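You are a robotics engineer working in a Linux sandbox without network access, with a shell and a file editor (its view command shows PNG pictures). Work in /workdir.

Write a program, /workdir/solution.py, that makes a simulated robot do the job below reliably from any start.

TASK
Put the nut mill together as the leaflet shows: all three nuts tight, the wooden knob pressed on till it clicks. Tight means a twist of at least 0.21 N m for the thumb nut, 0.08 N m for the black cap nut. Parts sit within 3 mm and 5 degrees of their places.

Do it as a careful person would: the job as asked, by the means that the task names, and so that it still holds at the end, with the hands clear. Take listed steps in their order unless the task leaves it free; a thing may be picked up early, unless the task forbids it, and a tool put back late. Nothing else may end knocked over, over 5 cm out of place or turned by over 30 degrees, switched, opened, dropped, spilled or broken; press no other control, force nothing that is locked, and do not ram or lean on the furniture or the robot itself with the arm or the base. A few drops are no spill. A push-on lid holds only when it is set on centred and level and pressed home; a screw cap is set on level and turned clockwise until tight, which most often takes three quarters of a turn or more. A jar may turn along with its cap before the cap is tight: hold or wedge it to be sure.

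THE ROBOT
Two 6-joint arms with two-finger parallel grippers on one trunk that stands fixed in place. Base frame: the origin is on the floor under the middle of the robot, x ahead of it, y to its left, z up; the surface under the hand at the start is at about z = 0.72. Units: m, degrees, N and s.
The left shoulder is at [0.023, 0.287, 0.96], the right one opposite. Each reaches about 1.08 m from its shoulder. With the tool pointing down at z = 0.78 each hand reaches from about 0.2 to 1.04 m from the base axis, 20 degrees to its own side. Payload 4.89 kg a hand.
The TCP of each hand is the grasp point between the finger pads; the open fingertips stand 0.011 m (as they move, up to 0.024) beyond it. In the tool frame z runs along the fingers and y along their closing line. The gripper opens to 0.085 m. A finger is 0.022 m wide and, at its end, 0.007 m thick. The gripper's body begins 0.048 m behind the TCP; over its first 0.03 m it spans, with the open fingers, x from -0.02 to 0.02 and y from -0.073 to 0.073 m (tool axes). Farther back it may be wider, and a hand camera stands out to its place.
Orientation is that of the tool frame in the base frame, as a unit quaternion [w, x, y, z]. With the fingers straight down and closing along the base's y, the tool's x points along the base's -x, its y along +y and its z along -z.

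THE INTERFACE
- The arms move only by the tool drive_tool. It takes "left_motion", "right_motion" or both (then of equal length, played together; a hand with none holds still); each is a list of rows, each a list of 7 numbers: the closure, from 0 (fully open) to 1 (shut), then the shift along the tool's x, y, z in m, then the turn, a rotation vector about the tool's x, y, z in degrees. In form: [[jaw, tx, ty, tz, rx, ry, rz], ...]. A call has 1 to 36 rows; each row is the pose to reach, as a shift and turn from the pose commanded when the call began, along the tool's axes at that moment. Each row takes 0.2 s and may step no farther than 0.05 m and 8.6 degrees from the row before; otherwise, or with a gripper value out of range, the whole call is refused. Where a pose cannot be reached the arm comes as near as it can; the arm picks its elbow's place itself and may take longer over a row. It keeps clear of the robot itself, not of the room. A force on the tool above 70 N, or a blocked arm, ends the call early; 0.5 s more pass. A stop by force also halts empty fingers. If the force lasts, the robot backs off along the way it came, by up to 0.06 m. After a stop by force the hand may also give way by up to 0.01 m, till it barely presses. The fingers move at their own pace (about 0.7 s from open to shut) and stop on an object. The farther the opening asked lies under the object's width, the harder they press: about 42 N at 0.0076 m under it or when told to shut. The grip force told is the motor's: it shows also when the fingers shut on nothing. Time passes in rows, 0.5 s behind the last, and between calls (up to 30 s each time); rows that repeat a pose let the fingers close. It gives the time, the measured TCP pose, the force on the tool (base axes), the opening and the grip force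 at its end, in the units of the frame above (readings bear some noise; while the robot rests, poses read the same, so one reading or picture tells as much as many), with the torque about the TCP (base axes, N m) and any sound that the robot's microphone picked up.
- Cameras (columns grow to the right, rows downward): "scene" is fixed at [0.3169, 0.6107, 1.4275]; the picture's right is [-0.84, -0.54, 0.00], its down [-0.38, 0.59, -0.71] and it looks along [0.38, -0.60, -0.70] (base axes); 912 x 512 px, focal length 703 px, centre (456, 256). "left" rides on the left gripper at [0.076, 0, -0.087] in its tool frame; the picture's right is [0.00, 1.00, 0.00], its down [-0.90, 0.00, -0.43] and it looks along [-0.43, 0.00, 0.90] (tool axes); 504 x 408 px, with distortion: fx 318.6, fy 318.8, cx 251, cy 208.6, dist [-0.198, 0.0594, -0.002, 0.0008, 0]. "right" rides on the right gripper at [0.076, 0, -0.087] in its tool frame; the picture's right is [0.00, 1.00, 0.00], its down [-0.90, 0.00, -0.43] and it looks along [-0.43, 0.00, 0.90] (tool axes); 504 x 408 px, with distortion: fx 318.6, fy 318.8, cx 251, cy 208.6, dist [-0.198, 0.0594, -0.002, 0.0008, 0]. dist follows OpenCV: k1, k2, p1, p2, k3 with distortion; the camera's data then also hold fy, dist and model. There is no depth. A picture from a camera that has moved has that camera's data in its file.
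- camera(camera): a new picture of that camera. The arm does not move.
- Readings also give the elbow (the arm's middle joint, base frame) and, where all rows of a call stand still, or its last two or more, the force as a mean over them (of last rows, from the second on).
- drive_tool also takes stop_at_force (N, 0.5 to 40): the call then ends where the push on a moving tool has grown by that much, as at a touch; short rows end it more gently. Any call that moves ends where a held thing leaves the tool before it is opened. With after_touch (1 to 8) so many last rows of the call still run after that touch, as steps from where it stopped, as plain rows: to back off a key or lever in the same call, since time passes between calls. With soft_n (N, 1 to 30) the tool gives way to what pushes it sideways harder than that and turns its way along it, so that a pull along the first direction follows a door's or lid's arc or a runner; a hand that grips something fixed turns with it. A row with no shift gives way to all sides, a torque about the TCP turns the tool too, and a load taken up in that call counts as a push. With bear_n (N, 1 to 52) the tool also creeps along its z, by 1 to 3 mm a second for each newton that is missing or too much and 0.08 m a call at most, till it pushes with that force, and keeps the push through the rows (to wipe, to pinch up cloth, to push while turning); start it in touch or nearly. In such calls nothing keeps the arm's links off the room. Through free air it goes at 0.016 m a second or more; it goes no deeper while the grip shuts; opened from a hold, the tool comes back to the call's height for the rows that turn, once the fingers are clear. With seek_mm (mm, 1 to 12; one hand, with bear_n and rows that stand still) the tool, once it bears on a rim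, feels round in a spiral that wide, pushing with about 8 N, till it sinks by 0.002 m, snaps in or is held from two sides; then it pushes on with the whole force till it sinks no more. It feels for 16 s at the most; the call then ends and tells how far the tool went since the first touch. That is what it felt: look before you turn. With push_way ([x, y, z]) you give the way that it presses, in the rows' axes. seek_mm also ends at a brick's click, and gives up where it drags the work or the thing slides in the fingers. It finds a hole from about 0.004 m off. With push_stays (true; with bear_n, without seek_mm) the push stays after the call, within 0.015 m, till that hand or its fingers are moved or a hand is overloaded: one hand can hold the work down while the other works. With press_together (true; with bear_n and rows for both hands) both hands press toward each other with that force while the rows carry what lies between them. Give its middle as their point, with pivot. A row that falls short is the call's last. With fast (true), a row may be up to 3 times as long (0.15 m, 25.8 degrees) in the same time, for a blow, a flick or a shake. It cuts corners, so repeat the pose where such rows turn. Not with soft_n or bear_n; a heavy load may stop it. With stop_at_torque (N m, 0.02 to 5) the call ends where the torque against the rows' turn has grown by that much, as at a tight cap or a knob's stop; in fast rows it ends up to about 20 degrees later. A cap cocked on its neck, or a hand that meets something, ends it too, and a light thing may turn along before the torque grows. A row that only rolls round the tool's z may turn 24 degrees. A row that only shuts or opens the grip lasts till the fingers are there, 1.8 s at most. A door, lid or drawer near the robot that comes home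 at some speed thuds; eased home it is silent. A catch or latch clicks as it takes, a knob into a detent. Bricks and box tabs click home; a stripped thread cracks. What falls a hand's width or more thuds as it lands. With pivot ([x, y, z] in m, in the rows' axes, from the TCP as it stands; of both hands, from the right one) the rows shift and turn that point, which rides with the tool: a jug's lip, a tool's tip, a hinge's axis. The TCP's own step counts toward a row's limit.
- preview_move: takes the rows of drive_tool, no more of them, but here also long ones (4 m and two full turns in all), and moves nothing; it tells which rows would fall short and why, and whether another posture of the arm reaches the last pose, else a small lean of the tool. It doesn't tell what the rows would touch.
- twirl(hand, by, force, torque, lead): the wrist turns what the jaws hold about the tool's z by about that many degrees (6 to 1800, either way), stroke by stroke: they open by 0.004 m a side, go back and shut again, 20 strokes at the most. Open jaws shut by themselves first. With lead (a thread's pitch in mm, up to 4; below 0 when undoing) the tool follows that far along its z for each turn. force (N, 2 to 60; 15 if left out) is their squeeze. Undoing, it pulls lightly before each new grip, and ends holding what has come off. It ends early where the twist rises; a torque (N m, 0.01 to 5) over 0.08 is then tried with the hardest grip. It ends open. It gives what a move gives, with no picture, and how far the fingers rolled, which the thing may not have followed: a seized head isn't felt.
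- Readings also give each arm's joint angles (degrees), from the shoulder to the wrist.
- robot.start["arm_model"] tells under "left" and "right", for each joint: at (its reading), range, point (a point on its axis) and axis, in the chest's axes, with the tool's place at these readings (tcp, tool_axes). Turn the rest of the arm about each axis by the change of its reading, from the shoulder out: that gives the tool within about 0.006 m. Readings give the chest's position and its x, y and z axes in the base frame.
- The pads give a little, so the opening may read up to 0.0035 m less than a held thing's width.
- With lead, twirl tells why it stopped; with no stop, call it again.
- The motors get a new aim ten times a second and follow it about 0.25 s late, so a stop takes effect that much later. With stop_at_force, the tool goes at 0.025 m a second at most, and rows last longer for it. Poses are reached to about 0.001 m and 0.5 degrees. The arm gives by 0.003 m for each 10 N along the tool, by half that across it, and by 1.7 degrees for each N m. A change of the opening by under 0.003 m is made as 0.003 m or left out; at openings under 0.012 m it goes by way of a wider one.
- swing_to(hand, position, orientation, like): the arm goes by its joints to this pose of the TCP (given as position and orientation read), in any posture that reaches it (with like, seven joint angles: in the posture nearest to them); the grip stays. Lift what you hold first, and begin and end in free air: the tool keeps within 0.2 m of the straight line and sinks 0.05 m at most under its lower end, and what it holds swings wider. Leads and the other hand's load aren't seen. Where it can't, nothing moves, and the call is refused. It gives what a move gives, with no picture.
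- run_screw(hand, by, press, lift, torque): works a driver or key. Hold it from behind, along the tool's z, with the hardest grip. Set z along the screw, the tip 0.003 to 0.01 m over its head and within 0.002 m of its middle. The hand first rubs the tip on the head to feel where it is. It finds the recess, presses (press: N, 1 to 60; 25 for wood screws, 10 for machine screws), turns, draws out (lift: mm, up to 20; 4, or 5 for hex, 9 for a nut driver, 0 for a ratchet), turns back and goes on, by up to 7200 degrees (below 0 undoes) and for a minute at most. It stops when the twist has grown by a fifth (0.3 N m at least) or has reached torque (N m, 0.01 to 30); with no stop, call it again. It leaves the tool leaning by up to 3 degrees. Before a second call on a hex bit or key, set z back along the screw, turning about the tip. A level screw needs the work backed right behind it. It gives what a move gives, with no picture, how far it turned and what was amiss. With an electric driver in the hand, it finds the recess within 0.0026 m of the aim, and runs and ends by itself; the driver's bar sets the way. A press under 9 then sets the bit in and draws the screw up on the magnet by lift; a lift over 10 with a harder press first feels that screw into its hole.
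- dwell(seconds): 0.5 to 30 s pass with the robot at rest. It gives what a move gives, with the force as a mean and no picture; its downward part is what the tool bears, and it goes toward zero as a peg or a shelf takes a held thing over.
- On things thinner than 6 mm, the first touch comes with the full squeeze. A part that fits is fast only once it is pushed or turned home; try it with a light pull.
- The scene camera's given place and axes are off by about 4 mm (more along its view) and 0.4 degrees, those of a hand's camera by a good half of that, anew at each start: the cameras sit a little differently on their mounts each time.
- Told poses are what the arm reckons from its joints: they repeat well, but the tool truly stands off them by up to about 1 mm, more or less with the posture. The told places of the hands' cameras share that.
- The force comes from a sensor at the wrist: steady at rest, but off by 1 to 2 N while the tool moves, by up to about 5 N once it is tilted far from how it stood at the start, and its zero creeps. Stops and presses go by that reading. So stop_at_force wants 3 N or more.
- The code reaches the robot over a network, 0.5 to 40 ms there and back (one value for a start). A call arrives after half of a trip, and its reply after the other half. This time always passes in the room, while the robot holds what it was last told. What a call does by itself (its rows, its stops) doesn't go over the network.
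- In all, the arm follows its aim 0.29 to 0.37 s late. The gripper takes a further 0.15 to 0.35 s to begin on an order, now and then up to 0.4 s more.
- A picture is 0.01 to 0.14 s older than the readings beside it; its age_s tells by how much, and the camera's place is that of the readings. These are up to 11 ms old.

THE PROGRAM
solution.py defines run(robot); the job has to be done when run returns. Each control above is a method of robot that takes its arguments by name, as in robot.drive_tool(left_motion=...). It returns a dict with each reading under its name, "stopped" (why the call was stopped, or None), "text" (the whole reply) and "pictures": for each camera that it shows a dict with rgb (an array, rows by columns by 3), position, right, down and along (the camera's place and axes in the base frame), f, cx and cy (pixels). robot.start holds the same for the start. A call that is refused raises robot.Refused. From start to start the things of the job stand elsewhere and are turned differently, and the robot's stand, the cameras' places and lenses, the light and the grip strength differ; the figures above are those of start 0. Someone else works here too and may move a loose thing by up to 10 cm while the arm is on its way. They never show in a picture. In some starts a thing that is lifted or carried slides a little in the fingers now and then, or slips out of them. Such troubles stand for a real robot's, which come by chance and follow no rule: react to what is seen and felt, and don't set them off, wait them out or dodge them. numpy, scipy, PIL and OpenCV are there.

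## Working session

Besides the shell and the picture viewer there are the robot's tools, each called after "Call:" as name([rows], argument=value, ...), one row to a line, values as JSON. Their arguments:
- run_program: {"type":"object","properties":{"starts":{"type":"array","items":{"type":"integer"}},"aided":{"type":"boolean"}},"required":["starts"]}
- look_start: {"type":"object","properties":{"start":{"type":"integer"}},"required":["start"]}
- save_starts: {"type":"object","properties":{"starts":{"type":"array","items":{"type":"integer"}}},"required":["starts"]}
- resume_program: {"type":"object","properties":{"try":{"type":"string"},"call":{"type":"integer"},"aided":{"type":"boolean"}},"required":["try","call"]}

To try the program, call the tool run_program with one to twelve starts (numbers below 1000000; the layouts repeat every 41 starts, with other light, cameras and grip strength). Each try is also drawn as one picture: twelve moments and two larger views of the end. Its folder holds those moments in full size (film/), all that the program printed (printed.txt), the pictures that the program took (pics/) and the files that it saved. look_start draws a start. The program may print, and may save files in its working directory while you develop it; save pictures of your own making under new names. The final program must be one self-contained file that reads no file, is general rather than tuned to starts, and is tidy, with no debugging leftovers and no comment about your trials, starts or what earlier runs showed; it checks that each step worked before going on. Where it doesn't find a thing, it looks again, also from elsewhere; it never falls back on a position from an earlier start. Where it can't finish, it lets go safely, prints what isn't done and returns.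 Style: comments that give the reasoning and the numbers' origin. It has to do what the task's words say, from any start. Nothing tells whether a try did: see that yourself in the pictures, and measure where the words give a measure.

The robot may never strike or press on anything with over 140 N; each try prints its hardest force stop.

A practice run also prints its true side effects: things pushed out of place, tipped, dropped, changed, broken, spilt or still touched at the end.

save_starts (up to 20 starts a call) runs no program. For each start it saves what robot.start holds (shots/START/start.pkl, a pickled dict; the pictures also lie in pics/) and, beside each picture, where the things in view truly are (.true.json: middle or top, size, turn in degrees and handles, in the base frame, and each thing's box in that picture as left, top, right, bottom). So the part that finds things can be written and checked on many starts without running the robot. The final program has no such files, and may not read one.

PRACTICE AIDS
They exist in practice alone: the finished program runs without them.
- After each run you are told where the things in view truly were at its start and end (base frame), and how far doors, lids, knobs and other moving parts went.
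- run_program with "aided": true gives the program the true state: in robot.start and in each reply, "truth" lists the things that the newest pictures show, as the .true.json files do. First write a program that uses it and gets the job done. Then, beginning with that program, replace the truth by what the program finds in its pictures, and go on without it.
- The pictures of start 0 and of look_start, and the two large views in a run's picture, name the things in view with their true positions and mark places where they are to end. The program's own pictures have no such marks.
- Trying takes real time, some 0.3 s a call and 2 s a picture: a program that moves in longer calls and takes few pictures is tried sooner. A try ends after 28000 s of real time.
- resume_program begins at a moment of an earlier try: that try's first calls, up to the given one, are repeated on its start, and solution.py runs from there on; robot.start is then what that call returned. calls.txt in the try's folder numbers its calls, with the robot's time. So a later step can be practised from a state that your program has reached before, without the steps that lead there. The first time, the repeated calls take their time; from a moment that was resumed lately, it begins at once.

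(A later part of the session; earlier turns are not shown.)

```bash
cd /workdir && cat src/0* 2>/dev/null; cat src/10_solids.py src/20_shapes.py
```

```text
import collections
import functools
import heapq
import itertools

import cv2
import numpy as np
from scipy.ndimage import map_coordinates
from scipy.spatial.distance import cdist
from scipy.spatial.transform import Rotation

MM = 0.001
X, Y, Z = np.eye(3)


# ---------------------------------------------------------------- rigid frames

def unit(v):
    v = np.asarray(v, float)
    return v / (np.linalg.norm(v, axis=-1, keepdims=True) + 1e-12)


def frame(position=(0, 0, 0), axes=None):
    """A pose as a 4 x 4 matrix."""
    pose = np.eye(4)
    pose[:3, 3] = position
    if axes is not None:
        pose[:3, :3] = axes
    return pose


def shift(x=0.0, y=0.0, z=0.0):
    return frame((x, y, z))


def turn(axis, degrees):
    return frame(axes=cv2.Rodrigues(unit(axis) * np.radians(degrees))[0])


def screw(vector):
    """The pose for six numbers: a shift (m) and a rotation vector (rad)."""
    return frame(vector[:3], cv2.Rodrigues(np.array(vector[3:], float))[0])


def unscrew(pose):
    return np.r_[pose[:3, 3], Rotation.from_matrix(pose[:3, :3]).as_rotvec()]


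def inverse(pose):
    return frame(-pose[:3, :3].T @ pose[:3, 3], pose[:3, :3].T)


def apply(pose, points):
    return np.asarray(points) @ pose[:3, :3].T + pose[:3, 3]


def angle_between(a, b):
    return np.degrees(np.arccos(np.clip(unit(a) @ unit(b), -1, 1)))


def swing(a, b):
    """The shortest turn that brings direction a onto direction b."""
    axis = np.cross(a, b)
    if np.linalg.norm(axis) < 1e-9:
        axis = np.cross(a, X if abs(unit(a)[0]) < 0.9 else Y)
    return turn(axis, angle_between(a, b))


def about(point, rotation):
    """A rotation, carried out around a point."""
    return frame(point) @ rotation @ frame(-np.asarray(point))


def heading(pose):
    return np.degrees(np.arctan2(pose[1, 0], pose[0, 0]))


def wrap(degrees, period=360.0):
    return (degrees + period / 2) % period - period / 2


def apart(a, b):
    """Distance (m) and angle (degrees) between two poses."""
    step = unscrew(inverse(a) @ b)
    return np.linalg.norm(step[:3]), np.degrees(np.linalg.norm(step[3:]))


# ---------------------------------------------------------------- solids
# A solid is a flat outline that is either spun or extruded. It tells the signed distance of any
# point (for collisions and lines of sight) and lists points on its edges and faces (for pictures).

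def arc(x, y, radius, start=0, end=360, pieces=32):
    angles = np.radians(np.linspace(start, end, pieces + 1))
    points = np.c_[x + radius * np.cos(angles), y + radius * np.sin(angles)]
    return points[:-1] if abs(end - start) == 360 else points


def rectangle(x0, x1, y0, y1, radius=0):
    if not radius:
        return np.array([(x1, y1), (x0, y1), (x0, y0), (x1, y0)], float)
    middles = rectangle(x0 + radius, x1 - radius, y0 + radius, y1 - radius)
    return np.vstack([arc(x, y, radius, 90 * k, 90 * k + 90, 5) for k, (x, y) in enumerate(middles)])


class Outline:
    """A polygon with holes (given in mm, counter-clockwise) and its table of signed distances."""

    def __init__(self, outer, holes=()):
        self.loops = [np.array(outer, float) * MM] + [np.array(hole, float)[::-1] * MM for hole in holes]
        self.low, self.high = self.loops[0].min(0) - 12 * MM, self.loops[0].max(0) + 12 * MM
        self.cell = max(0.4 * MM, (self.high - self.low).max() / 200)

    def table(self):
        axes = [np.arange(low, high + self.cell, self.cell) for low, high in zip(self.low, self.high)]
        x, y = np.meshgrid(*axes, indexing="ij")
        nearest, inside = np.full(x.shape, np.inf), np.zeros(x.shape, bool)
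        for loop in self.loops:
            for (ax, ay), (bx, by) in zip(loop, np.roll(loop, -1, 0)):
                dx, dy = bx - ax, by - ay
                along = np.clip(((x - ax) * dx + (y - ay) * dy) / (dx * dx + dy * dy + 1e-18), 0, 1)
                if ax or bx:  # a side on x = 0 is the axis of a spun solid, not a face
                    nearest = np.minimum(nearest, np.hypot(x - ax - along * dx, y - ay - along * dy))
                inside ^= ((ay > y) != (by > y)) & (x < ax + (y - ay) * dx / (dy or 1e-12))
        return np.where(inside, -nearest, nearest)

    def distance(self, x, y):
        cx, cy = np.clip(x, self.low[0], self.high[0]), np.clip(y, self.low[1], self.high[1])
        inner = map_coordinates(self.table, [(cx - self.low[0]) / self.cell, (cy - self.low[1]) / self.cell],
                                order=1, mode="nearest")
        beyond = np.hypot(x - cx, y - cy)
        return np.where(beyond > 0, np.hypot(inner, beyond), inner)

    def sides(self):
        """Each side as: start, end, its outward normal and that of the side before."""
        for loop in self.loops:
            ends = np.roll(loop, -1, 0)
            normals = unit(ends - loop)[:, ::-1] * (1, -1)
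            yield from zip(loop, ends, normals, np.roll(normals, 1, 0))


def spaced(a, b, step):
    count = max(1, round(np.linalg.norm(np.subtract(b, a)) / step + 0.123))
    return a + np.outer((np.arange(count) + 0.5) / count, np.subtract(b, a))


def thinned(points, cell):
    """One point out of each cube of this size."""
    return points[np.unique(np.round(points / cell), axis=0, return_index=True)[1]]


def edge_rows(points, tangent, normal_a, normal_b, convex=True):
    """Edge points as rows: place, direction, the normals of the two faces that meet there, convexity."""
    columns = [np.broadcast_to(c, points.shape) for c in (points, tangent, normal_a, normal_b)]
    return np.hstack(columns + [np.full((len(points), 1), float(convex))])


class Spun:
    """A profile of (radius, height) corners, spun about the z axis of the pose `at`."""

    def __init__(self, profile, at=np.eye(4), colour=None):
        self.outline, self.at, self.colour = Outline(profile), at, colour

    def distance(self, points):
        return self.outline.distance(np.maximum(np.hypot(points[:, 0], points[:, 1]), self.outline.cell), points[:, 2])

    @staticmethod
    def spin(pair, angles):
        return np.c_[pair[0] * np.cos(angles), pair[0] * np.sin(angles), np.full(len(angles), pair[1])]

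    @staticmethod
    def round_about(radius, step, least):
        count = max(least, round(2 * np.pi * radius / step))
        return (np.arange(count) + 0.5) * 2 * np.pi / count

    def edges(self, step):
        # Lines along the profile, 5 degrees apart: those at the limb become the outline in a picture.
        lines, half = np.radians(np.arange(0, 360, 5)), np.radians(2.5)
        for a, b, normal, before in self.outline.sides():
            if a[0] > 0:
                angles = self.round_about(a[0], step, 12)
                yield edge_rows(self.spin(a, angles), self.spin((1, 0), angles + np.pi / 2), self.spin(normal, angles),
                                self.spin(before, angles), before[0] * normal[1] - before[1] * normal[0] > 0)
            if normal[0] > 0.1:
                for point in spaced(a, b, step):
                    yield edge_rows(self.spin(point, lines), self.spin(unit(b - a), lines),
                                    self.spin(normal, lines + half), self.spin(normal, lines - half))

    def faces(self, step):
        for a, b, normal, _ in self.outline.sides():
            if a[0] or b[0]:
                for point in spaced(a, b, step):
                    angles = self.round_about(point[0], step, 4)
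                    yield np.c_[self.spin(point, angles), self.spin(normal, angles)]


class Slab:
    """An outline in the x-y plane of the pose `at`, extruded from bottom to top (mm)."""

    def __init__(self, outer, bottom, top, holes=(), at=np.eye(4), colour=None):
        self.outline, self.bottom, self.top = Outline(outer, holes), bottom * MM, top * MM
        self.at, self.colour = at, colour

    def distance(self, points):
        across = self.outline.distance(points[:, 0], points[:, 1])
        along = np.maximum(self.bottom - points[:, 2], points[:, 2] - self.top)
        return np.where((across > 0) & (along > 0), np.hypot(across, along), np.maximum(across, along))

    def rim(self, step):
        """Points round the outline, with their normals; of very short sides only some give one."""
        walked = 0.0
        for a, b, normal, _ in self.outline.sides():
            walked += np.linalg.norm(b - a)
            if walked > 0.6 * step:
                walked = 0.0
                yield spaced(np.r_[a, 0], np.r_[b, 0], step), np.r_[normal, 0]

    def edges(self, step):
        for points, normal in self.rim(step):
            for height, face in ((self.bottom, -Z), (self.top, Z)):
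                yield edge_rows(points + height * Z, np.cross(Z, normal), normal, face)
        for a, _, normal, before in self.outline.sides():
            yield edge_rows(spaced(np.r_[a, self.bottom], np.r_[a, self.top], step), Z, np.r_[normal, 0],
                            np.r_[before, 0], before[0] * normal[1] - before[1] * normal[0] > 0)

    def faces(self, step):
        for points, normal in self.rim(step):
            for height in spaced(self.bottom * Z, self.top * Z, step):
                yield np.c_[points + height, np.tile(normal, (len(points), 1))]
        low, high = self.outline.loops[0].min(0), self.outline.loops[0].max(0)
        x, y = (grid.ravel() for grid in np.meshgrid(*spaced(low, high, step * 1.4).T))
        flat = np.c_[x, y, 0 * x][self.outline.distance(x, y) < -0.5 * MM]
        for height, face in ((self.bottom, -Z), (self.top, Z)):
            yield np.c_[flat + height * Z, np.tile(face, (len(flat), 1))]


def box(x0, x1, y0, y1, z0, z1, **more):
    return Slab(rectangle(x0, x1, y0, y1), z0, z1, **more)


def rod(radius, bottom, top, **more):
    return Spun([(0, bottom), (radius, bottom), (radius, top), (0, top)], **more)


def tube(inner, outer, bottom, top, **more):
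    return Spun([(inner, bottom), (outer, bottom), (outer, top), (inner, top)], **more)


class Shape:
    """A rigid union of solids. `folds` is its symmetry about z: 0 for round, else how often it repeats."""

    def __init__(self, name, solids, step=2.0, folds=1, colour=None):
        self.name, self.solids, self.step, self.folds, self.colour = name, solids, step * MM, folds, colour
        self.into = [inverse(solid.at) for solid in solids]
        self.colours = {solid.colour or colour for solid in solids}
        self.contours = {}

    def distance(self, points):
        return np.min([s.distance(apply(into, points)) for s, into in zip(self.solids, self.into)], axis=0)

    def gather(self, kind, step):
        """The edge or face rows of all solids in the shape's frame, and the solid that each belongs to."""
        blocks = []
        for solid in self.solids:
            rows = np.vstack(list(getattr(solid, kind)(step)))
            for k in range(0, rows.shape[1] - 2, 3):
                rows[:, k:k + 3] = rows[:, k:k + 3] @ solid.at[:3, :3].T
            rows[:, :3] += solid.at[:3, 3]
            blocks.append(rows)
        return np.vstack(blocks), np.repeat(np.arange(len(blocks)), [len(rows) for rows in blocks])

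    def edges(self):
        rows, _ = self.gather("edges", self.step)
        return rows[self.distance(rows[:, :3] + unit(rows[:, 6:9] + rows[:, 9:12]) * 0.8 * MM) > 0.1 * MM]

    def faces(self):
        """Points on the surface with their normals, and the name of the colour at each."""
        rows, owner = self.gather("faces", 1.5 * self.step)
        bare = self.distance(rows[:, :3] + rows[:, 3:] * 0.8 * MM) > 0.1 * MM
        return rows[bare], np.array([s.colour or self.colour or "" for s in self.solids])[owner[bare]]

    def skin(self):
        """Points all over the surface, corners included, for collision tests."""
        return np.vstack([self.faces[0][:, :3], self.edges[self.sharp(self.edges), :3]])

    def sparse_skin(self):
        return thinned(self.skin, 2.5 * self.step)

    def bounds(self):
        return self.skin.min(0), self.skin.max(0)

    def middle(self):
        return np.mean(self.bounds, axis=0)

    def radius(self):
        return np.linalg.norm(self.skin - self.middle, axis=1).max()

    @staticmethod
    def sharp(rows):
        return np.sum(rows[:, 6:9] * rows[:, 9:12], 1) < np.cos(np.radians(28))

    def hides(self, points, eye):
        """Which of these points the shape hides from the eye (both in its frame); marches along the rays."""
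        rays, hidden = unit(eye - points), np.zeros(len(points), bool)
        nearest = np.sum((self.middle - points) * rays, 1)
        half = np.sqrt(np.maximum(self.radius ** 2 + nearest ** 2 - np.sum((self.middle - points) ** 2, 1), 0))
        gone = np.maximum(nearest - half, 1.0 * MM)
        end = np.minimum(nearest + half, np.linalg.norm(eye - points, axis=1))
        for count in range(30):
            live = np.flatnonzero(~hidden & (gone < end))
            if not len(live):
                break
            free = self.distance(points[live] + rays[live] * gone[live, None])
            hidden[live] = free < -0.05 * MM
            gone[live] += np.maximum(free, (1.2 + 0.1 * count) * MM)
        return hidden

    def contour(self, eye, coarseness=1):
        """The edge points that show from the eye: place, direction (clockwise round the outline), and how
        sure they are to show as an edge. Eyes that lie close together share one answer."""
        x, y, z = eye - self.middle
        steps = np.array([2, 3, 0.08]) * coarseness
        slant, toward = np.degrees((np.arctan2(np.hypot(x, y), z), np.arctan2(y, x)))
        key = tuple(np.round((slant, toward * bool(self.folds), np.log(np.linalg.norm((x, y, z)))) / steps) * steps)
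        if key not in self.contours:
            columns = self.trace(self.middle + apply(turn(Z, key[1]) @ turn(Y, key[0]), np.exp(key[2]) * Z))
            self.contours[key] = [column.astype(np.float32) for column in columns]
        points, tangents, weights = self.contours[key]
        spin = np.eye(3) if self.folds else turn(Z, toward)[:3, :3]
        return points @ spin.T, tangents @ spin.T, weights

    def trace(self, eye):
        rows = self.edges
        to_eye = eye - rows[:, :3]
        front_a, front_b = np.sum(to_eye * rows[:, 6:9], 1) > 0, np.sum(to_eye * rows[:, 9:12], 1) > 0
        limb = (front_a != front_b) & (rows[:, 12] > 0)
        shown = limb | (front_a & front_b & self.sharp(rows))
        rows, limb = rows[shown], limb[shown]
        outward = unit(rows[:, 6:9] + rows[:, 9:12])
        clear = ~self.hides(rows[:, :3] + outward * 0.5 * MM, eye)
        way = np.where(np.sum(np.cross(eye - rows[:, :3], rows[:, 3:6]) * outward, 1, keepdims=True) > 0, 1, -1)
        return rows[clear, :3], (way * rows[:, 3:6])[clear], np.where(limb, 1.0, 0.6)[clear]

    def surface(self, eye):
        """The face points that show from the eye, and their colours' names."""
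        rows, colours = self.faces
        shown = np.flatnonzero(np.sum(unit(eye - rows[:, :3]) * rows[:, 3:], 1) > 0.4)
        shown = shown[::1 + len(shown) // 300]
        shown = shown[~self.hides(rows[shown, :3] + rows[shown, 3:] * 0.5 * MM, eye)]
        return rows[shown, :3], colours[shown]


# ---------------------------------------------------------------- the things
# All sizes are in mm, measured by fitting these solids to close pictures from many sides.
# A part's origin is the middle of its underside as it sits in the finished mill.

def mill_shape():
    key = np.degrees(np.arcsin(4.5 / 26.2))
    bore = np.vstack([arc(0, 0, 26.2, key - 90, 90 - key, 20), [(4.5, 36), (-4.5, 36)],
                      arc(0, 0, 26.2, 90 + key, 270 - key, 20), [(-4.5, -36), (4.5, -36)]])
    walls = [(73.8, 59.8), (-73.8, 59.8), (-73.8, -59.8), (-46.2, -59.8), (-46.2, 55), (46.2, 55), (46.2, -59.8),
             (73.8, -59.8)]
    post = [(0, 92), (6.4, 92), (6.4, 146), (3.9, 146), (3.9, 168.7), (0, 168.7)]
    return Shape("mill body", [
        Slab(rectangle(-94, 94, -74, 74, 3), 0, 10, colour="black"),
        Slab(walls, 10, 55),
        Slab(rectangle(-73.8, 73.8, -59.8, 59.8), 55, 78, [rectangle(-47, 47, -48, 48)]),
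        Slab(rectangle(-76.1, 76.1, -62.1, 62.1, 3), 78, 92, [bore]),
        Spun(post, shift(63 * MM), "steel"), Spun(post, shift(-63 * MM), "steel"),
        box(-47, 47, -8.7, 8.7, 56.5, 61.5, colour="steel"),
        tube(6.2, 8.7, 61.5, 76, colour="steel")], 4, colour="beech")


MILL = mill_shape()
LEFT_BOARD = Shape("hopper board", [
    box(-150, 150, -105, 105, 0, 8), tube(4.3, 9, 8, 23, at=shift(-16 * MM, -66.3 * MM))], 5, colour="pine")
RIGHT_BOARD = Shape("parts board", [
    box(-150, 150, -105, 105, 0, 8),
    *[box(x - 3.8, x + 3.8, y0, y1, 8, 16) for x, y0, y1 in ((12, -13, 23), (85, -13, 23), (10, 52, 98), (80, 52, 98))],
    *[rod(4.1, 8, 16.5, at=shift(x * MM, y * MM)) for x, y in ((-110, 2.7), (110, -66.3))]], 5, colour="pine")
DRAWER = Shape("drawer", [
    Slab(rectangle(-45, 45, -55.3, 54), 0, 40.6, [rectangle(-41, 41, -54.8, 50)]),
    box(-44, 44, -54.3, 53, 0.01, 4), box(-51.8, 51.8, -62.2, -54.3, 0, 45.5),
    Spun([(0, 61.8), (5.5, 61.8), (5.5, 67), (10.8, 71), (10.8, 84.5), (9.3, 86), (0, 86)],
         shift(z=24.5 * MM) @ turn(X, 90), "brass")], 3, colour="brown")
RING = Shape("grinding ring", [
    Spun([(20.2, 0), (24.5, 0), (24.5, 12), (29, 12), (29, 22.3), (27.5, 24), (22.2, 24)]),
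    box(-4, 4, 24, 35, 4.2, 12), box(-4, 4, -35, -24, 4.2, 12)], 2, 2, "steel")
HOPPER = Shape("hopper", [
    Spun([(30, 0), (33.4, 0), (33.4, 11.5), (34.6, 15.5), (49.4, 37.5), (50.6, 41.5), (50.6, 51), (50.1, 51.9),
          (49.05, 52.2), (48, 51.9), (47.5, 51), (47.5, 42), (46.3, 38), (31.2, 16), (30, 12)])], 3, 0, "red")
SHAFT = Shape("grinding shaft", [
    Spun([(0, 0), (1.5, 0), (3.2, 1), (4, 3), (4, 18), (15.8, 18), (15.8, 21.5), (7.7, 40), (5.8, 40), (5.8, 116),
          (4.6, 116), (4.6, 127), (3.75, 127), (3.75, 137.3), (3, 139.2), (1.2, 140), (0, 140)])], 2, 0, "steel")
BRIDGE = Shape("bridge", [
    Slab(rectangle(-77, 77, -16, 16, 9), 0, 8, [arc(0, 0, 9.85), arc(63, 0, 4.5), arc(-63, 0, 4.5)])], 2.5, 2, "black")
NUT = Shape("thumb nut", [
    Spun([(3.85, 0), (8.6, 0), (8.6, 4.2), (14.8, 4.2), (14.8, 15), (3.85, 15)])], 1.5, 0, "brass")
BUSH = Shape("bush", [
    Spun([(6.25, 0), (9.45, 0), (9.45, 7.4), (13.7, 7.4), (13.7, 17.4), (6.25, 17.4)])], 1.5, 0, "white")
COLLAR = Shape("collar", [tube(6.5, 12, 0, 12)], 1.5, 0, "blue")
CRANK = Shape("crank", [
    Slab(np.vstack([arc(0, 0, 14, 87.3, 272.7, 20), arc(85, 0, 10, -87.3, 87.3, 16)]), 0, 12,
         [rectangle(-4.5, 4.5, -4.5, 4.5)]),
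    rod(3.9, 12, 27, at=shift(85 * MM))], 2, 1, "steel")
CAP = Shape("cap nut", [
    Spun([(0, 12), (4, 12), (4, 0), (14.75, 0), (14.75, 13), (12.9, 13), (12.9, 17.8), (7.7, 19.9), (0, 21)])],
    1.5, 0, "black")
KNOB = Shape("knob", [
    Spun([(0, 15), (4.1, 15), (4.1, 0), (12.2, 0), (12.2, 16.5), (14, 21.5), (14.1, 26), (13.75, 30.5), (11.7, 32.7),
          (6, 35.4), (0, 36.1)])], 1.5, 0, "brown")

TABLE_Z = 0.72
BOARD_TOP = 8 * MM
FULL_GAP = 0.0854


def fingertip(gap):
    """How far the fingertips stand beyond the TCP: the fingers swing on links 57.5 mm long."""
    return 0.011 + np.sqrt(0.0575 ** 2 - (0.037 - (FULL_GAP - gap) / 2) ** 2) - 0.044


@functools.cache
def finger_shape(gap_mm):
    """One finger with its linkage (on the +y side), for this opening."""
    half, tip = gap_mm / 2, fingertip(gap_mm * MM) / MM
    knuckle = np.interp(gap_mm, (0, 30, 85), (64, 69, 72)), np.interp(gap_mm, (0, 30, 85), (-62, -72, -92))
    sideways = frame(axes=np.array([Y, Z, X]).T)
    return Shape("finger", [
        Slab([(half + 7.5, tip), (half, tip), (half, tip - 38), (half + 15, tip - 38), (half + 13.5, tip - 4),
              (half + 7.5, tip - 2)], -11, 11, at=sideways),
        Slab([(half + 15, tip - 33), (half + 0.1, tip - 38), (min(half, 15) + 0.1, -48), (0.1, -48), (0.1, -104),
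              (38, -104), (knuckle[0] - 6, knuckle[1] - 9), knuckle, (half + 34, tip - 46)], -19, 19, at=sideways)], 3)
```

```bash
cd /workdir && cat src/30_vision.py src/35_search.py
```

```text
# ---------------------------------------------------------------- pictures

# The hand camera's nominal place on the tool, from the robot's description.
NOMINAL_MOUNT = frame((0.0757, 0, -0.087), np.array([Y, unit((-0.903, 0, -0.4295)), unit((-0.4295, 0, 0.903))]).T)

# Mean and spread of each material's colour: log brightness, log red/green, log green/blue.
COLOURS = {
    "pine": (4.89, 0.15, 0.33, 0.22, 0.03, 0.05), "beech": (4.50, 0.25, 0.47, 0.42, 0.05, 0.08),
    "black": (4.03, 0.00, 0.00, 0.22, 0.04, 0.07), "white": (5.21, 0.01, 0.06, 0.22, 0.03, 0.04),
    "blue": (4.50, -0.32, -0.41, 0.30, 0.12, 0.10), "brass": (4.30, 0.24, 0.91, 0.40, 0.07, 0.19),
    "brown": (4.12, 0.37, 0.33, 0.32, 0.07, 0.11), "red": (4.04, 1.04, 0.25, 0.30, 0.23, 0.12),
    "steel": (4.70, 0.01, 0.04, 0.50, 0.05, 0.08), "table": (3.70, 0.26, 0.18, 0.30, 0.09, 0.09)}
# Shade darkens every material and deepens its hue, so the three numbers vary together.
SHADING = np.array([[1, -0.55, -0.5], [-0.55, 1, 0.7], [-0.5, 0.7, 1]])
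PINE_RGB = np.array([150, 127, 89])  # the boards' colour under the light that these numbers stand for


def sample(image, pixels, interpolation=cv2.INTER_LINEAR):
    """The image's values at an array of (column, row) positions."""
    flat = pixels.reshape(-1, 2).astype(np.float32)
    padded = np.vstack([flat, np.zeros((256 - len(flat) % 256, 2), np.float32)]).reshape(-1, 256, 2)
    values = cv2.remap(image, padded, None, interpolation, borderMode=cv2.BORDER_REPLICATE)
    return values.reshape(-1, *image.shape[2:])[:len(flat)].reshape(pixels.shape[:-1] + image.shape[2:])


def rim_match(inside, outside):
    """From 0.3 to 1: how well a shape's likeness on the two sides of an edge suits its outline.
    It tells the outline from glints within it and from shadows beside it."""
    inside, outside = inside / np.float32(255), outside / np.float32(255)
    return 0.3 + 0.35 * np.sqrt(inside) + 0.35 * np.sqrt(np.maximum(inside - outside, 0))


class View:
    """One picture of a hand camera, with the tool's pose and the opening at that moment."""

    def __init__(self, picture, tool, mount, gain, gap):
        self.rgb = np.asarray(picture["rgb"], np.uint8)
        # The camera's told axes have one more digit than the tool's, so they give the tool's orientation.
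        axes = Rotation.from_matrix(np.array([picture["right"], picture["down"], picture["along"]]).T).as_matrix()
        self.tool = frame(tool[:3, 3], axes @ NOMINAL_MOUNT[:3, :3].T)
        self.mount, self.gain, self.gap = mount, gain, gap
        self.focal = np.array([picture["f"], picture.get("fy", picture["f"])])
        self.centre = np.array([picture["cx"], picture["cy"]])
        self.lens = np.asarray(picture.get("dist", np.zeros(5)), float)
        self.size = np.array(self.rgb.shape[1::-1])

    @property
    def pose(self):
        return self.tool @ self.mount

    def project(self, points):
        """Pixels of points that are given in the camera's frame; those far out of view land off the picture."""
        depth = np.maximum(points[..., 2], 0.005)
        x, y = points[..., 0] / depth, points[..., 1] / depth
        r2 = np.minimum(x * x + y * y, 2.0)
        k1, k2, p1, p2, k3 = self.lens
        radial = 1 + r2 * (k1 + r2 * (k2 + r2 * k3))
        return np.stack([x * radial + 2 * p1 * x * y + p2 * (r2 + 2 * x * x),
                         y * radial + p1 * (r2 + 2 * y * y) + 2 * p2 * x * y], -1) * self.focal + self.centre

    def pixels(self, points):
        return self.project(apply(inverse(self.pose), points))

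    def unblocked(self):
        """1 where the picture shows the room, 0 at its border and on the hand's own fingers."""
        mask = np.ones(self.rgb.shape[:2], np.uint8)
        to_camera = inverse(self.mount)
        for side in (1, -1):
            for solid in finger_shape(round(self.gap / MM)).solids:
                corners = [np.c_[solid.outline.loops[0], np.full(len(solid.outline.loops[0]), height)]
                           for height in (solid.bottom, solid.top)]
                corners = apply(solid.at, np.vstack(corners)) * (1, side, 1)
                if len(corners) > 12:
                    corners = corners[np.abs(corners[:, 1]) > self.gap / 2 - MM]
                pixels = self.project(apply(to_camera, corners))
                cv2.fillConvexPoly(mask, cv2.convexHull(np.round(pixels).astype(np.int32)), 0)
        mask[[0, -1], :] = mask[:, [0, -1]] = 0
        return cv2.erode(mask, np.ones((5, 5), np.uint8)).astype(np.float32)

    def slopes(self):
        """The picture's gradient to the right and downward, per colour, relative to the local brightness."""
        smooth = cv2.GaussianBlur(self.rgb.astype(np.float32), (0, 0), 0.7)
        level = cv2.GaussianBlur(smooth.mean(2), (0, 0), 6)[..., None] + 25
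        return [cv2.Scharr(smooth, cv2.CV_32F, *way, scale=1 / 32) / level for way in ((1, 0), (0, 1))]

    def grain(self):
        """The gradient that noise alone gives: most of a picture is plain."""
        return float(np.percentile(np.linalg.norm(self.slopes[0], axis=2), 40)) + 0.003

    def materials(self):
        """For each material: how likely each pixel shows it (0 to 255). Glints give the colours long tails."""
        logs = np.log(cv2.blur(self.rgb, (2, 2)) * self.gain.astype(np.float32) + 8)
        features = logs @ np.array([[1 / 3, 1, 0], [1 / 3, -1, 1], [1 / 3, 0, -1]], np.float32)
        whiten, odds = np.linalg.cholesky(np.linalg.inv(SHADING)).astype(np.float32), {}
        for name, numbers in COLOURS.items():
            mean, spread = np.array(numbers, np.float32).reshape(2, 3)
            off = (features - mean) @ (whiten / spread[:, None])
            odds[name] = (1 + np.einsum("ijk,ijk->ij", off, off) / 5) ** -4 / spread.prod()
        total = sum(odds.values())
        # Black and white are steel's own darkest and brightest looks.
        odds["steel"] = odds["steel"] + odds["black"] + odds["white"]
        return {name: (255 * value / total).astype(np.uint8) for name, value in odds.items()}

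    def likeness(self, shape):
        """How likely each pixel shows one of the shape's materials (0 to 255)."""
        return functools.reduce(cv2.add, (self.materials[colour] for colour in shape.colours))

    def outline_maps(self, shape, low, high):
        """For a window of the picture and each of 16 directions of the outward normal: how well an
        outline of the shape runs through or right beside each pixel."""
        window = np.s_[low[1]:high[1], low[0]:high[0]]
        gx, gy = (slope[window] for slope in self.slopes)
        ways = np.c_[np.cos(np.arange(16) * np.pi / 8), np.sin(np.arange(16) * np.pi / 8)].astype(np.float32)
        across = [np.linalg.norm(gx * c + gy * s, axis=2) for c, s in ways[:8]]
        clear = [np.maximum(across[k] - 1.2 * across[k - 4] - self.grain, 0) for k in range(8)]
        own = self.likeness(shape)[window]
        beside = [cv2.warpAffine(own, np.c_[np.eye(2), -2 * way], own.shape[::-1]) for way in ways]
        return np.array([cv2.blur(clear[k % 8] / (clear[k % 8] + 0.05) * rim_match(beside[k - 8], beside[k]), (3, 3))
                         for k in range(16)])

    def edge_peaks(self, shape, pixels, normals, reach):
        """Along each normal: the offsets (pixels) of the three strongest edges, and their strengths from 0 to 1."""
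        offsets = np.arange(-reach - 0.5, reach + 0.6, 0.5)
        tangents = normals[:, ::-1] * (1, -1)
        line = pixels[:, None] + offsets[:, None] * normals[:, None]
        lines = np.array([line + side * tangents[:, None] for side in (-0.7, 0.7)])
        gx, gy = (sample(slope, lines, cv2.INTER_CUBIC).mean(0) for slope in self.slopes)
        across = np.linalg.norm(gx * normals[:, None, :1] + gy * normals[:, None, 1:], axis=2)
        along = np.linalg.norm(gx * tangents[:, None, :1] + gy * tangents[:, None, 1:], axis=2)
        left, mid, right = across[:, :-2], across[:, 1:-1], across[:, 2:]
        clear = np.maximum(mid - 1.2 * along[:, 1:-1] - self.grain, 0)
        strength = np.where((mid > left) & (mid >= right), clear / (clear + 0.03), 0)
        strength *= rim_match(*sample(self.likeness(shape), np.array([line[:, 1:-1] + side * normals[:, None] for side in (-2, 2)])))
        place = offsets[1:-1] + 0.25 * (left - right) / np.minimum(left - 2 * mid + right, -1e-9)
        best = np.argsort(-strength, 1)[:, :3]
        return np.take_along_axis(np.clip(place, -reach - 1, reach + 1), best, 1), np.take_along_axis(strength, best, 1)


# ---------------------------------------------------------------- fitting shapes to pictures

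class Thing:
    """A shape at a pose in the base frame, with the score of the fit that put it there."""

    def __init__(self, shape, pose, score=0.0):
        self.shape, self.pose, self.score = shape, pose, score

    @property
    def middle(self):
        return apply(self.pose, self.shape.middle)

    @property
    def axis(self):
        return self.pose[:3, 2]

    def distance(self, points):
        return self.shape.distance(apply(inverse(self.pose), points))


def in_sight(points, eye, things):
    """Which of the points no thing hides from the eye."""
    shown = np.ones(len(points), bool)
    for thing in things:
        into = inverse(thing.pose)
        shown[shown] = ~thing.shape.hides(apply(into, points[shown]), apply(into, eye))
    return shown


def outline_in(view, thing, others=()):
    """The thing's edge points that show in this view, in its own frame: place, direction and weight."""
    eye = view.pose[:3, 3]
    points, tangents, weights = thing.shape.contour(apply(inverse(thing.pose), eye))
    placed = apply(thing.pose, points)
    shown = sample(view.unblocked, view.pixels(placed)) > 0.99
    shown[shown] = in_sight(placed[shown], eye, others)
    return points[shown], tangents[shown], weights[shown]


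def linearise(view, pose, points, tangents):
    """Pixels and normals of edge points, and how far each moves along its normal per m of shift in the camera's frame."""
    to_camera = inverse(view.pose) @ pose
    seen = apply(to_camera, points)
    pixels = view.project(seen)
    rates = np.stack([(view.project(seen + 1e-5 * axis) - pixels) / 1e-5 for axis in (X, Y, Z)], -1)
    normals = unit(np.einsum("nij,nj->ni", rates, tangents @ to_camera[:3, :3].T))[:, ::-1] * (1, -1)
    return seen, pixels, normals, np.einsum("ni,nij->nj", normals, rates)


def robust_step(rates, offsets, strengths, weights, stiffness, pull, width):
    """The change of the unknowns that lays most edge points on edges; each may choose among its peaks."""
    step, rows = np.zeros(rates.shape[1]), np.arange(len(rates))
    for _ in range(4):
        misses = offsets - (rates @ step)[:, None]
        merit = strengths / (1 + (misses / width) ** 2) ** 2
        chosen = np.argmax(merit, 1)
        weighted = rates.T * (merit[rows, chosen] * weights / max(width, 1.0) ** 2)
        step = np.linalg.solve(weighted @ rates + stiffness, weighted @ offsets[rows, chosen] + pull)
    return step, weighted @ rates


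FINE = (3.0, 1.5, 0.9, 0.6, 0.6)  # how far off (pixels) an edge may lie in each round of a fit


def fit(shape, pose, views, slack, others=(), widths=FINE, held=False, expected=None):
    """Moves a shape's pose until its edges lie on those of the pictures; gives the pose and its score.

    slack: how far (mm along, degrees about the shape's axes) it may plausibly lie from the expected pose.
    held: the pose is in the tool's frame, and so differs in the room from view to view."""
    stiffness = np.diag(1 / (np.array(slack, float) * np.repeat((MM, np.pi / 180), 3)) ** 2)
    centre = frame(shape.middle)
    expected = inverse((pose if expected is None else expected) @ centre)
    for round_, width in enumerate(widths):
        placed = [view.tool @ pose if held else pose for view in views]
        if round_ % 2 == 0:
            outlines = [outline_in(view, Thing(shape, at), others) for view, at in zip(views, placed)]
        blocks = []
        for view, at, (points, tangents, weights) in zip(views, placed, outlines):
            if len(points):
                _, pixels, normals, rates = linearise(view, at, points, tangents)
                rates = rates @ (inverse(view.pose) @ at)[:3, :3]
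                blocks.append((np.c_[rates, np.cross(points - shape.middle, rates)],
                               *view.edge_peaks(shape, pixels, normals, np.ceil(2 * width + 0.5)), weights))
        if not blocks:
            return pose, 0.0
        rates, offsets, strengths, weights = (np.concatenate(column) for column in zip(*blocks))
        step, _ = robust_step(rates, offsets, strengths, weights, stiffness,
                              -stiffness @ unscrew(expected @ pose @ centre), width)
        pose = pose @ centre @ screw(step) @ inverse(centre)
    support = np.max(strengths * np.exp(-0.5 * ((offsets - (rates @ step)[:, None]) / 0.8) ** 2), 1)
    return pose, float(support @ weights / (weights.sum() + 5))


def calibrate(mount, things, views, widths=(4.0, 2.5, 1.5, 1.0, 0.7, 0.6, 0.6)):
    """Fits the camera's place on the tool together with the things' poses; both are changed in place."""
    units = np.repeat((MM, np.pi / 180), 3)
    stiffness = np.diag(np.r_[(2.5, 2.5, 2.5, 0.3, 0.3, 0.3) * units, np.tile(10 * units, len(things))] ** -2.0)
    for width in widths:
        blocks = []
        for view, (k, thing) in itertools.product(views, enumerate(things, 1)):
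            points, tangents, weights = outline_in(view, thing, [other for other in things if other is not thing])
            if len(points):
                seen, pixels, normals, rates = linearise(view, thing.pose, points, tangents)
                own = rates @ (inverse(view.pose) @ thing.pose)[:3, :3]
                row = np.zeros((len(points), len(stiffness)))
                row[:, :6] = -np.c_[rates, np.cross(seen, rates)]
                row[:, 6 * k:6 * k + 6] = np.c_[own, np.cross(points, own)]
                blocks.append((row, *view.edge_peaks(thing.shape, pixels, normals, np.ceil(2 * width + 0.5)), weights))
        pull = -stiffness[:, :6] @ unscrew(inverse(NOMINAL_MOUNT) @ mount)
        step, _ = robust_step(*(np.concatenate(column) for column in zip(*blocks)), stiffness, pull, width)
        mount[:] = mount @ screw(step[:6])
        for k, thing in enumerate(things, 1):
            thing.pose = thing.pose @ screw(step[6 * k:6 * k + 6])


# ---------------------------------------------------------------- searching pictures for a shape

VOXEL = 4 * MM
FIXTURES = MILL, LEFT_BOARD, RIGHT_BOARD

# How far a thing's own z may lean as it rests (degrees): on an edge of a board, on its side or on its head.
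RESTING_LEANS = {
    MILL: (0,), LEFT_BOARD: (0,), RIGHT_BOARD: (0,), DRAWER: (0, 5), BRIDGE: (0, 7), CRANK: (0, 10, 20, 32),
    RING: (0, 10, 20, 180), HOPPER: (0, 7, 14, 112, 180), SHAFT: (84, 90, 96, 102), COLLAR: range(0, 91, 18)}


@functools.cache
def stances(shape):
    """The orientations in which a shape may rest, so close that its ends move by 6 mm from one to the next."""
    step = np.degrees(6 * MM / shape.radius)

    def circle(span, spacing):
        return np.linspace(0, span, max(1, round(span / spacing)), endpoint=False)

    return np.array([turn(Z, toward) @ turn(Y, lean) @ turn(Z, spin - toward)
                     for lean in RESTING_LEANS.get(shape, range(0, 181, 18))
                     for toward in circle(360 * abs(np.sin(np.radians(lean))), max(step, 10 * bool(shape.folds)))
                     / max(abs(np.sin(np.radians(lean))), 1e-6)
                     for spin in (circle(360 / shape.folds, step) if shape.folds else (toward,))])


@functools.cache
def stencils(shape):
    """For each stance, in voxels from the foot of the shape's middle: points in the shape, and points round it."""
    faces, colours = shape.faces
    faces = faces[colours == shape.colour]
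    inner = thinned(faces[:, :3] - 1.5 * MM * faces[:, 3:], shape.radius / 5)
    outer = faces[:, :3] + 7 * MM * faces[:, 3:]
    bare = shape.distance(outer) > 6 * MM
    outer, normals, result = outer[bare], faces[bare, 3:], []
    for stance in stances(shape):
        middle = apply(stance, shape.middle)
        foot = np.r_[middle[:2], np.min(shape.skin @ stance[2, :3])]
        inside, beside = apply(stance, inner) - foot, apply(stance, outer[abs(normals @ stance[2, :3]) < 0.5]) - foot
        inside, beside = (points[points[:, 2] > 0] for points in (inside, beside))
        result.append([np.floor(points[np.linspace(0, len(points) - 1, count).astype(int)] / VOXEL
                                + (0.5, 0.5, 0)).astype(np.int8) for points, count in ((inside, 48), (beside, 32))]
                      + [middle[2] - foot[2]])
    return [np.array(column) for column in zip(*result)]


NUDGES = np.array(list(itertools.product(*[(-3.6, -1.8, 0, 1.8, 3.6)] * 3))) * MM


def nudged(shape, poses, views):
    """Each pose, shifted by the few mm that lay most of its outline on edges; the best come first."""
    totals = np.zeros((len(poses), len(NUDGES)))
    for view in views:
        outlines = []
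        for pose in poses:
            columns = shape.contour(apply(inverse(pose), view.pose[:3, 3]), 4)
            points, tangents, weights = (column[::1 + len(column) // 90] for column in columns)
            outlines.append((*view.pixels(apply(pose, np.array([points, points + MM * tangents]))), weights))
        spread = np.vstack([outline[0] for outline in outlines])
        low = np.clip(spread.min(0).astype(int) - 16, 0, view.size - 8)
        high = np.clip(spread.max(0).astype(int) + 16, low + 8, view.size)
        maps = view.outline_maps(shape, low, high)
        moves = view.pixels(apply(poses[0], shape.middle) + NUDGES)
        moves -= moves[len(NUDGES) // 2] + low
        for total, (pixels, ahead, weights) in zip(totals, outlines):
            ways = np.round(np.arctan2(*((pixels - ahead) * (1, -1)).T) * 8 / np.pi).astype(int) % 16
            column, row = (np.clip((pixels[:, k] + moves[:, k, None] + 0.5).astype(int), 0, high[k] - low[k] - 1) for k in (0, 1))
            weights = weights * sample(view.unblocked, pixels)
            total += maps[ways, row, column] @ weights / (weights.sum() + 15)
    return [frame(NUDGES[np.argmax(totals[k])]) @ poses[k] for k in np.argsort(-totals.max(1))]


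def colour_match(thing, views, others=()):
    """The share of the thing's visible surface that has the colour it should have."""
    likely = [np.zeros(1)]
    for view in views:
        eye = view.pose[:3, 3]
        points, colours = thing.shape.surface(apply(inverse(thing.pose), eye))
        points = apply(thing.pose, points[colours == thing.shape.colour])
        pixels = view.pixels(points)
        shown = (sample(view.unblocked, pixels) > 0.99) & in_sight(points, eye, others)
        likely.append(sample(view.materials[thing.shape.colour], pixels[shown]) / 255)
    return float(np.mean(np.concatenate(likely)))


class Search:
    """The space over a patch of table, as a set of pictures shows it.

    A point inside a thing has its colour in every picture. That proposes places; the edges decide among them."""

    def __init__(self, views, low, high, known):
        self.views, self.known = views, list(known)
        self.margin = 48  # voxels round the patch: room for the largest stencil
        self.corner = np.r_[low, TABLE_Z + VOXEL / 2] - (self.margin * VOXEL, self.margin * VOXEL, 0)
        self.cells = np.ceil(np.subtract(high, low) / VOXEL).astype(int)
        grid = np.meshgrid(*(np.arange(count + 2 * self.margin) for count in self.cells), 0, indexing="ij")
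        self.floor = self.corner + np.stack(grid, -1)[:, :, 0] * VOXEL
        tall = [thing for thing in known if thing.shape is MILL]
        coarse = self.floor[::2, ::2] + 15 * MM * Z
        self.open = [cv2.resize(in_sight(coarse.reshape(-1, 3), view.pose[:3, 3], tall).reshape(coarse.shape[:2])
                                .astype(np.float32), self.floor.shape[1::-1]) for view in views]
        self.layer = functools.cache(self.layer)

    def layer(self, level):
        """For each material, the mean over the pictures of how likely it is at each voxel of one height."""
        points = self.floor + level * VOXEL * Z
        sums, count = dict.fromkeys(COLOURS, 0.0), 0.5
        for view, unhidden in zip(self.views, self.open):
            pixels = view.pixels(points).astype(np.float32)
            seen = unhidden * cv2.remap(view.unblocked, pixels, None, cv2.INTER_NEAREST)
            count = count + seen
            for name in sums:
                sums[name] = sums[name] + seen * cv2.remap(view.materials[name], pixels, None, cv2.INTER_LINEAR)
        return {name: (value / count).astype(np.uint8) for name, value in sums.items()}

    def proposals(self, shape):
        """Lists of likely poses: a list for each place, the likeliest place first."""
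        inside, beside, heights = stencils(shape)
        lifts = 1 if shape in FIXTURES else 5  # a part may rest on a board and its fixtures
        levels = max(inside[..., 2].max(), beside[..., 2].max()) + lifts
        volume = np.stack([self.layer(level)[shape.colour] for level in range(levels)], -1).astype(np.int16)
        for thing in self.known:
            if thing.shape.colour in (shape.colour, "black", "white", "steel"):
                near = np.argwhere(np.linalg.norm(self.floor[..., :2] - thing.middle[:2], axis=2) < thing.shape.radius + VOXEL)
                spots = np.c_[np.repeat(near, levels, 0), np.tile(np.arange(levels), len(near))]
                volume[tuple(spots[thing.distance(self.corner + spots * VOXEL) < 4 * MM].T)] = 0
        volume = np.ascontiguousarray(volume.transpose(2, 0, 1))

        def scores(index, x0, y0, width, depth):
            total = np.zeros((lifts, width, depth), np.int16)
            for points, add in ((inside[index], np.add), (beside[index], np.subtract)):
                for x, y, z in (points + np.array((x0 + self.margin, y0 + self.margin, 0))).tolist():
                    add(total, volume[z:z + lifts, x:x + width, y:y + depth], out=total)
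            return total

        some = range(0, len(inside), 1 + len(inside) // 500)
        best = functools.reduce(np.maximum, (scores(index, 0, 0, *self.cells).max(0) for index in some))
        while best.max() > 0:
            peak = np.array(np.unravel_index(np.argmax(best), best.shape))
            reach = max(2, round(0.3 * shape.radius / VOXEL))
            x0, y0 = np.clip(peak - reach, 0, self.cells - 2 * reach - 1)
            local = np.array([scores(index, x0, y0, 2 * reach + 1, 2 * reach + 1) for index in range(len(inside))])
            order = np.argsort(-local.max((1, 2, 3)))[:200 if shape.radius < 0.025 else 60]
            lift, x, y = np.unravel_index(local[order].reshape(len(order), -1).argmax(1), local.shape[1:])
            middles = self.floor[x0 + x + self.margin, y0 + y + self.margin] + np.outer((lift - 0.5) * VOXEL + heights[order], Z)
            if shape.radius < 0.025:  # the colours tell where a small part is, but not which way up
                middles[:] = middles[:20].mean(0)
            yield [frame(middle) @ stance @ frame(-shape.middle) for middle, stance in zip(middles, stances(shape)[order])]
            cv2.circle(best, peak[::-1].tolist(), round(min(shape.radius, 0.025) / VOXEL), 0, -1)

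    def find(self, shape, hints=(), places=5):
        """The best fitting thing of this shape, with its score. `hints` are poses worth trying first."""
        found = Thing(shape, np.eye(4))
        for poses in itertools.chain(([hint] for hint in hints), itertools.islice(self.proposals(shape), places)):
            thing = settle(shape, poses, self.views, self.known)
            taken = any(np.linalg.norm(other.middle - thing.middle) < 20 * MM for other in self.known if other.shape is shape)
            if thing.score > found.score and not taken:
                found = thing
            if found.score > (DOUBTFUL if shape.radius > 0.06 else SURE):
                break
        return found


SURE, DOUBTFUL = 0.33, 0.2


def rests(thing, known):
    """1 if the thing touches the table or another thing, toward 0 the more it would float or sink into them."""
    if thing.shape in FIXTURES:
        return 1.0
    gap = clearance(skin_balls(thing), known)
    return 1 / (1 + (max(0.0, abs(gap) - 2 * MM) / (2.5 * MM)) ** 2)


def settle(shape, poses, views, known):
    """The best fit to the pictures that any of these rough poses leads to."""
    tall = [thing for thing in known if thing.shape.bounds[1][2] > 0.03]

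    def judged(start, slack=(5, 5, 5, 15, 15, 15), widths=(2.5, 1.5, 0.9, 0.6)):
        pose, edges = fit(shape, start, views, slack, tall, widths)
        thing = Thing(shape, pose)
        thing.edges, thing.hue = edges, colour_match(thing, views, tall)
        thing.score = edges * rests(thing, known) * min(1.0, 0.4 + thing.hue)
        return thing

    def best_of(poses, count):
        starts = []
        for pose in nudged(shape, poses, views):
            if len(starts) < count and all(mismatch(shape, pose, start) > 7 * MM for start in starts):
                starts.append(pose)
        return max(map(judged, starts), key=lambda thing: thing.score)

    # A second round, close about the first one's winner, gets out of a near miss.
    best = best_of(poses, 4)
    rock = np.degrees(3 * MM / shape.radius)
    rocked = [about(best.middle, screw(np.r_[0, 0, 0, np.radians(rock) * np.array(way)])) @ best.pose
              for way in itertools.product((-1.5, 0, 1.5), repeat=3)]
    best = max(best, best_of(rocked, 2), key=lambda thing: thing.score)
    # Most things stand flat. Where that fits the pictures about as well, it is the better guess.
    up = np.sign(best.axis[2]) * Z
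    if angle_between(best.axis, up) < 20:
        level = judged(about(best.middle, swing(best.axis, up)) @ best.pose, (3, 3, 3, 0.01, 0.01, 5))
        if level.score > 0.93 * best.score:
            return level
    return best


def mismatch(shape, a, b):
    """Roughly how far the shape's surface lies apart at two poses."""
    angle = apart(a, b)[1] if shape.folds else angle_between(a[:3, 2], b[:3, 2])
    return np.linalg.norm(apply(a, shape.middle) - apply(b, shape.middle)) + np.radians(angle) * shape.radius


def face(thing, views, others):
    """Turns a thing by half a turn if that suits the pictures better: its outline is the same both ways."""
    fits = [fit(thing.shape, thing.pose @ turn(Z, half), views, [0.01] * 6, others, (0.6,)) for half in (0, 180)]
    thing.pose, thing.score = max(fits, key=lambda pair: pair[1])
```

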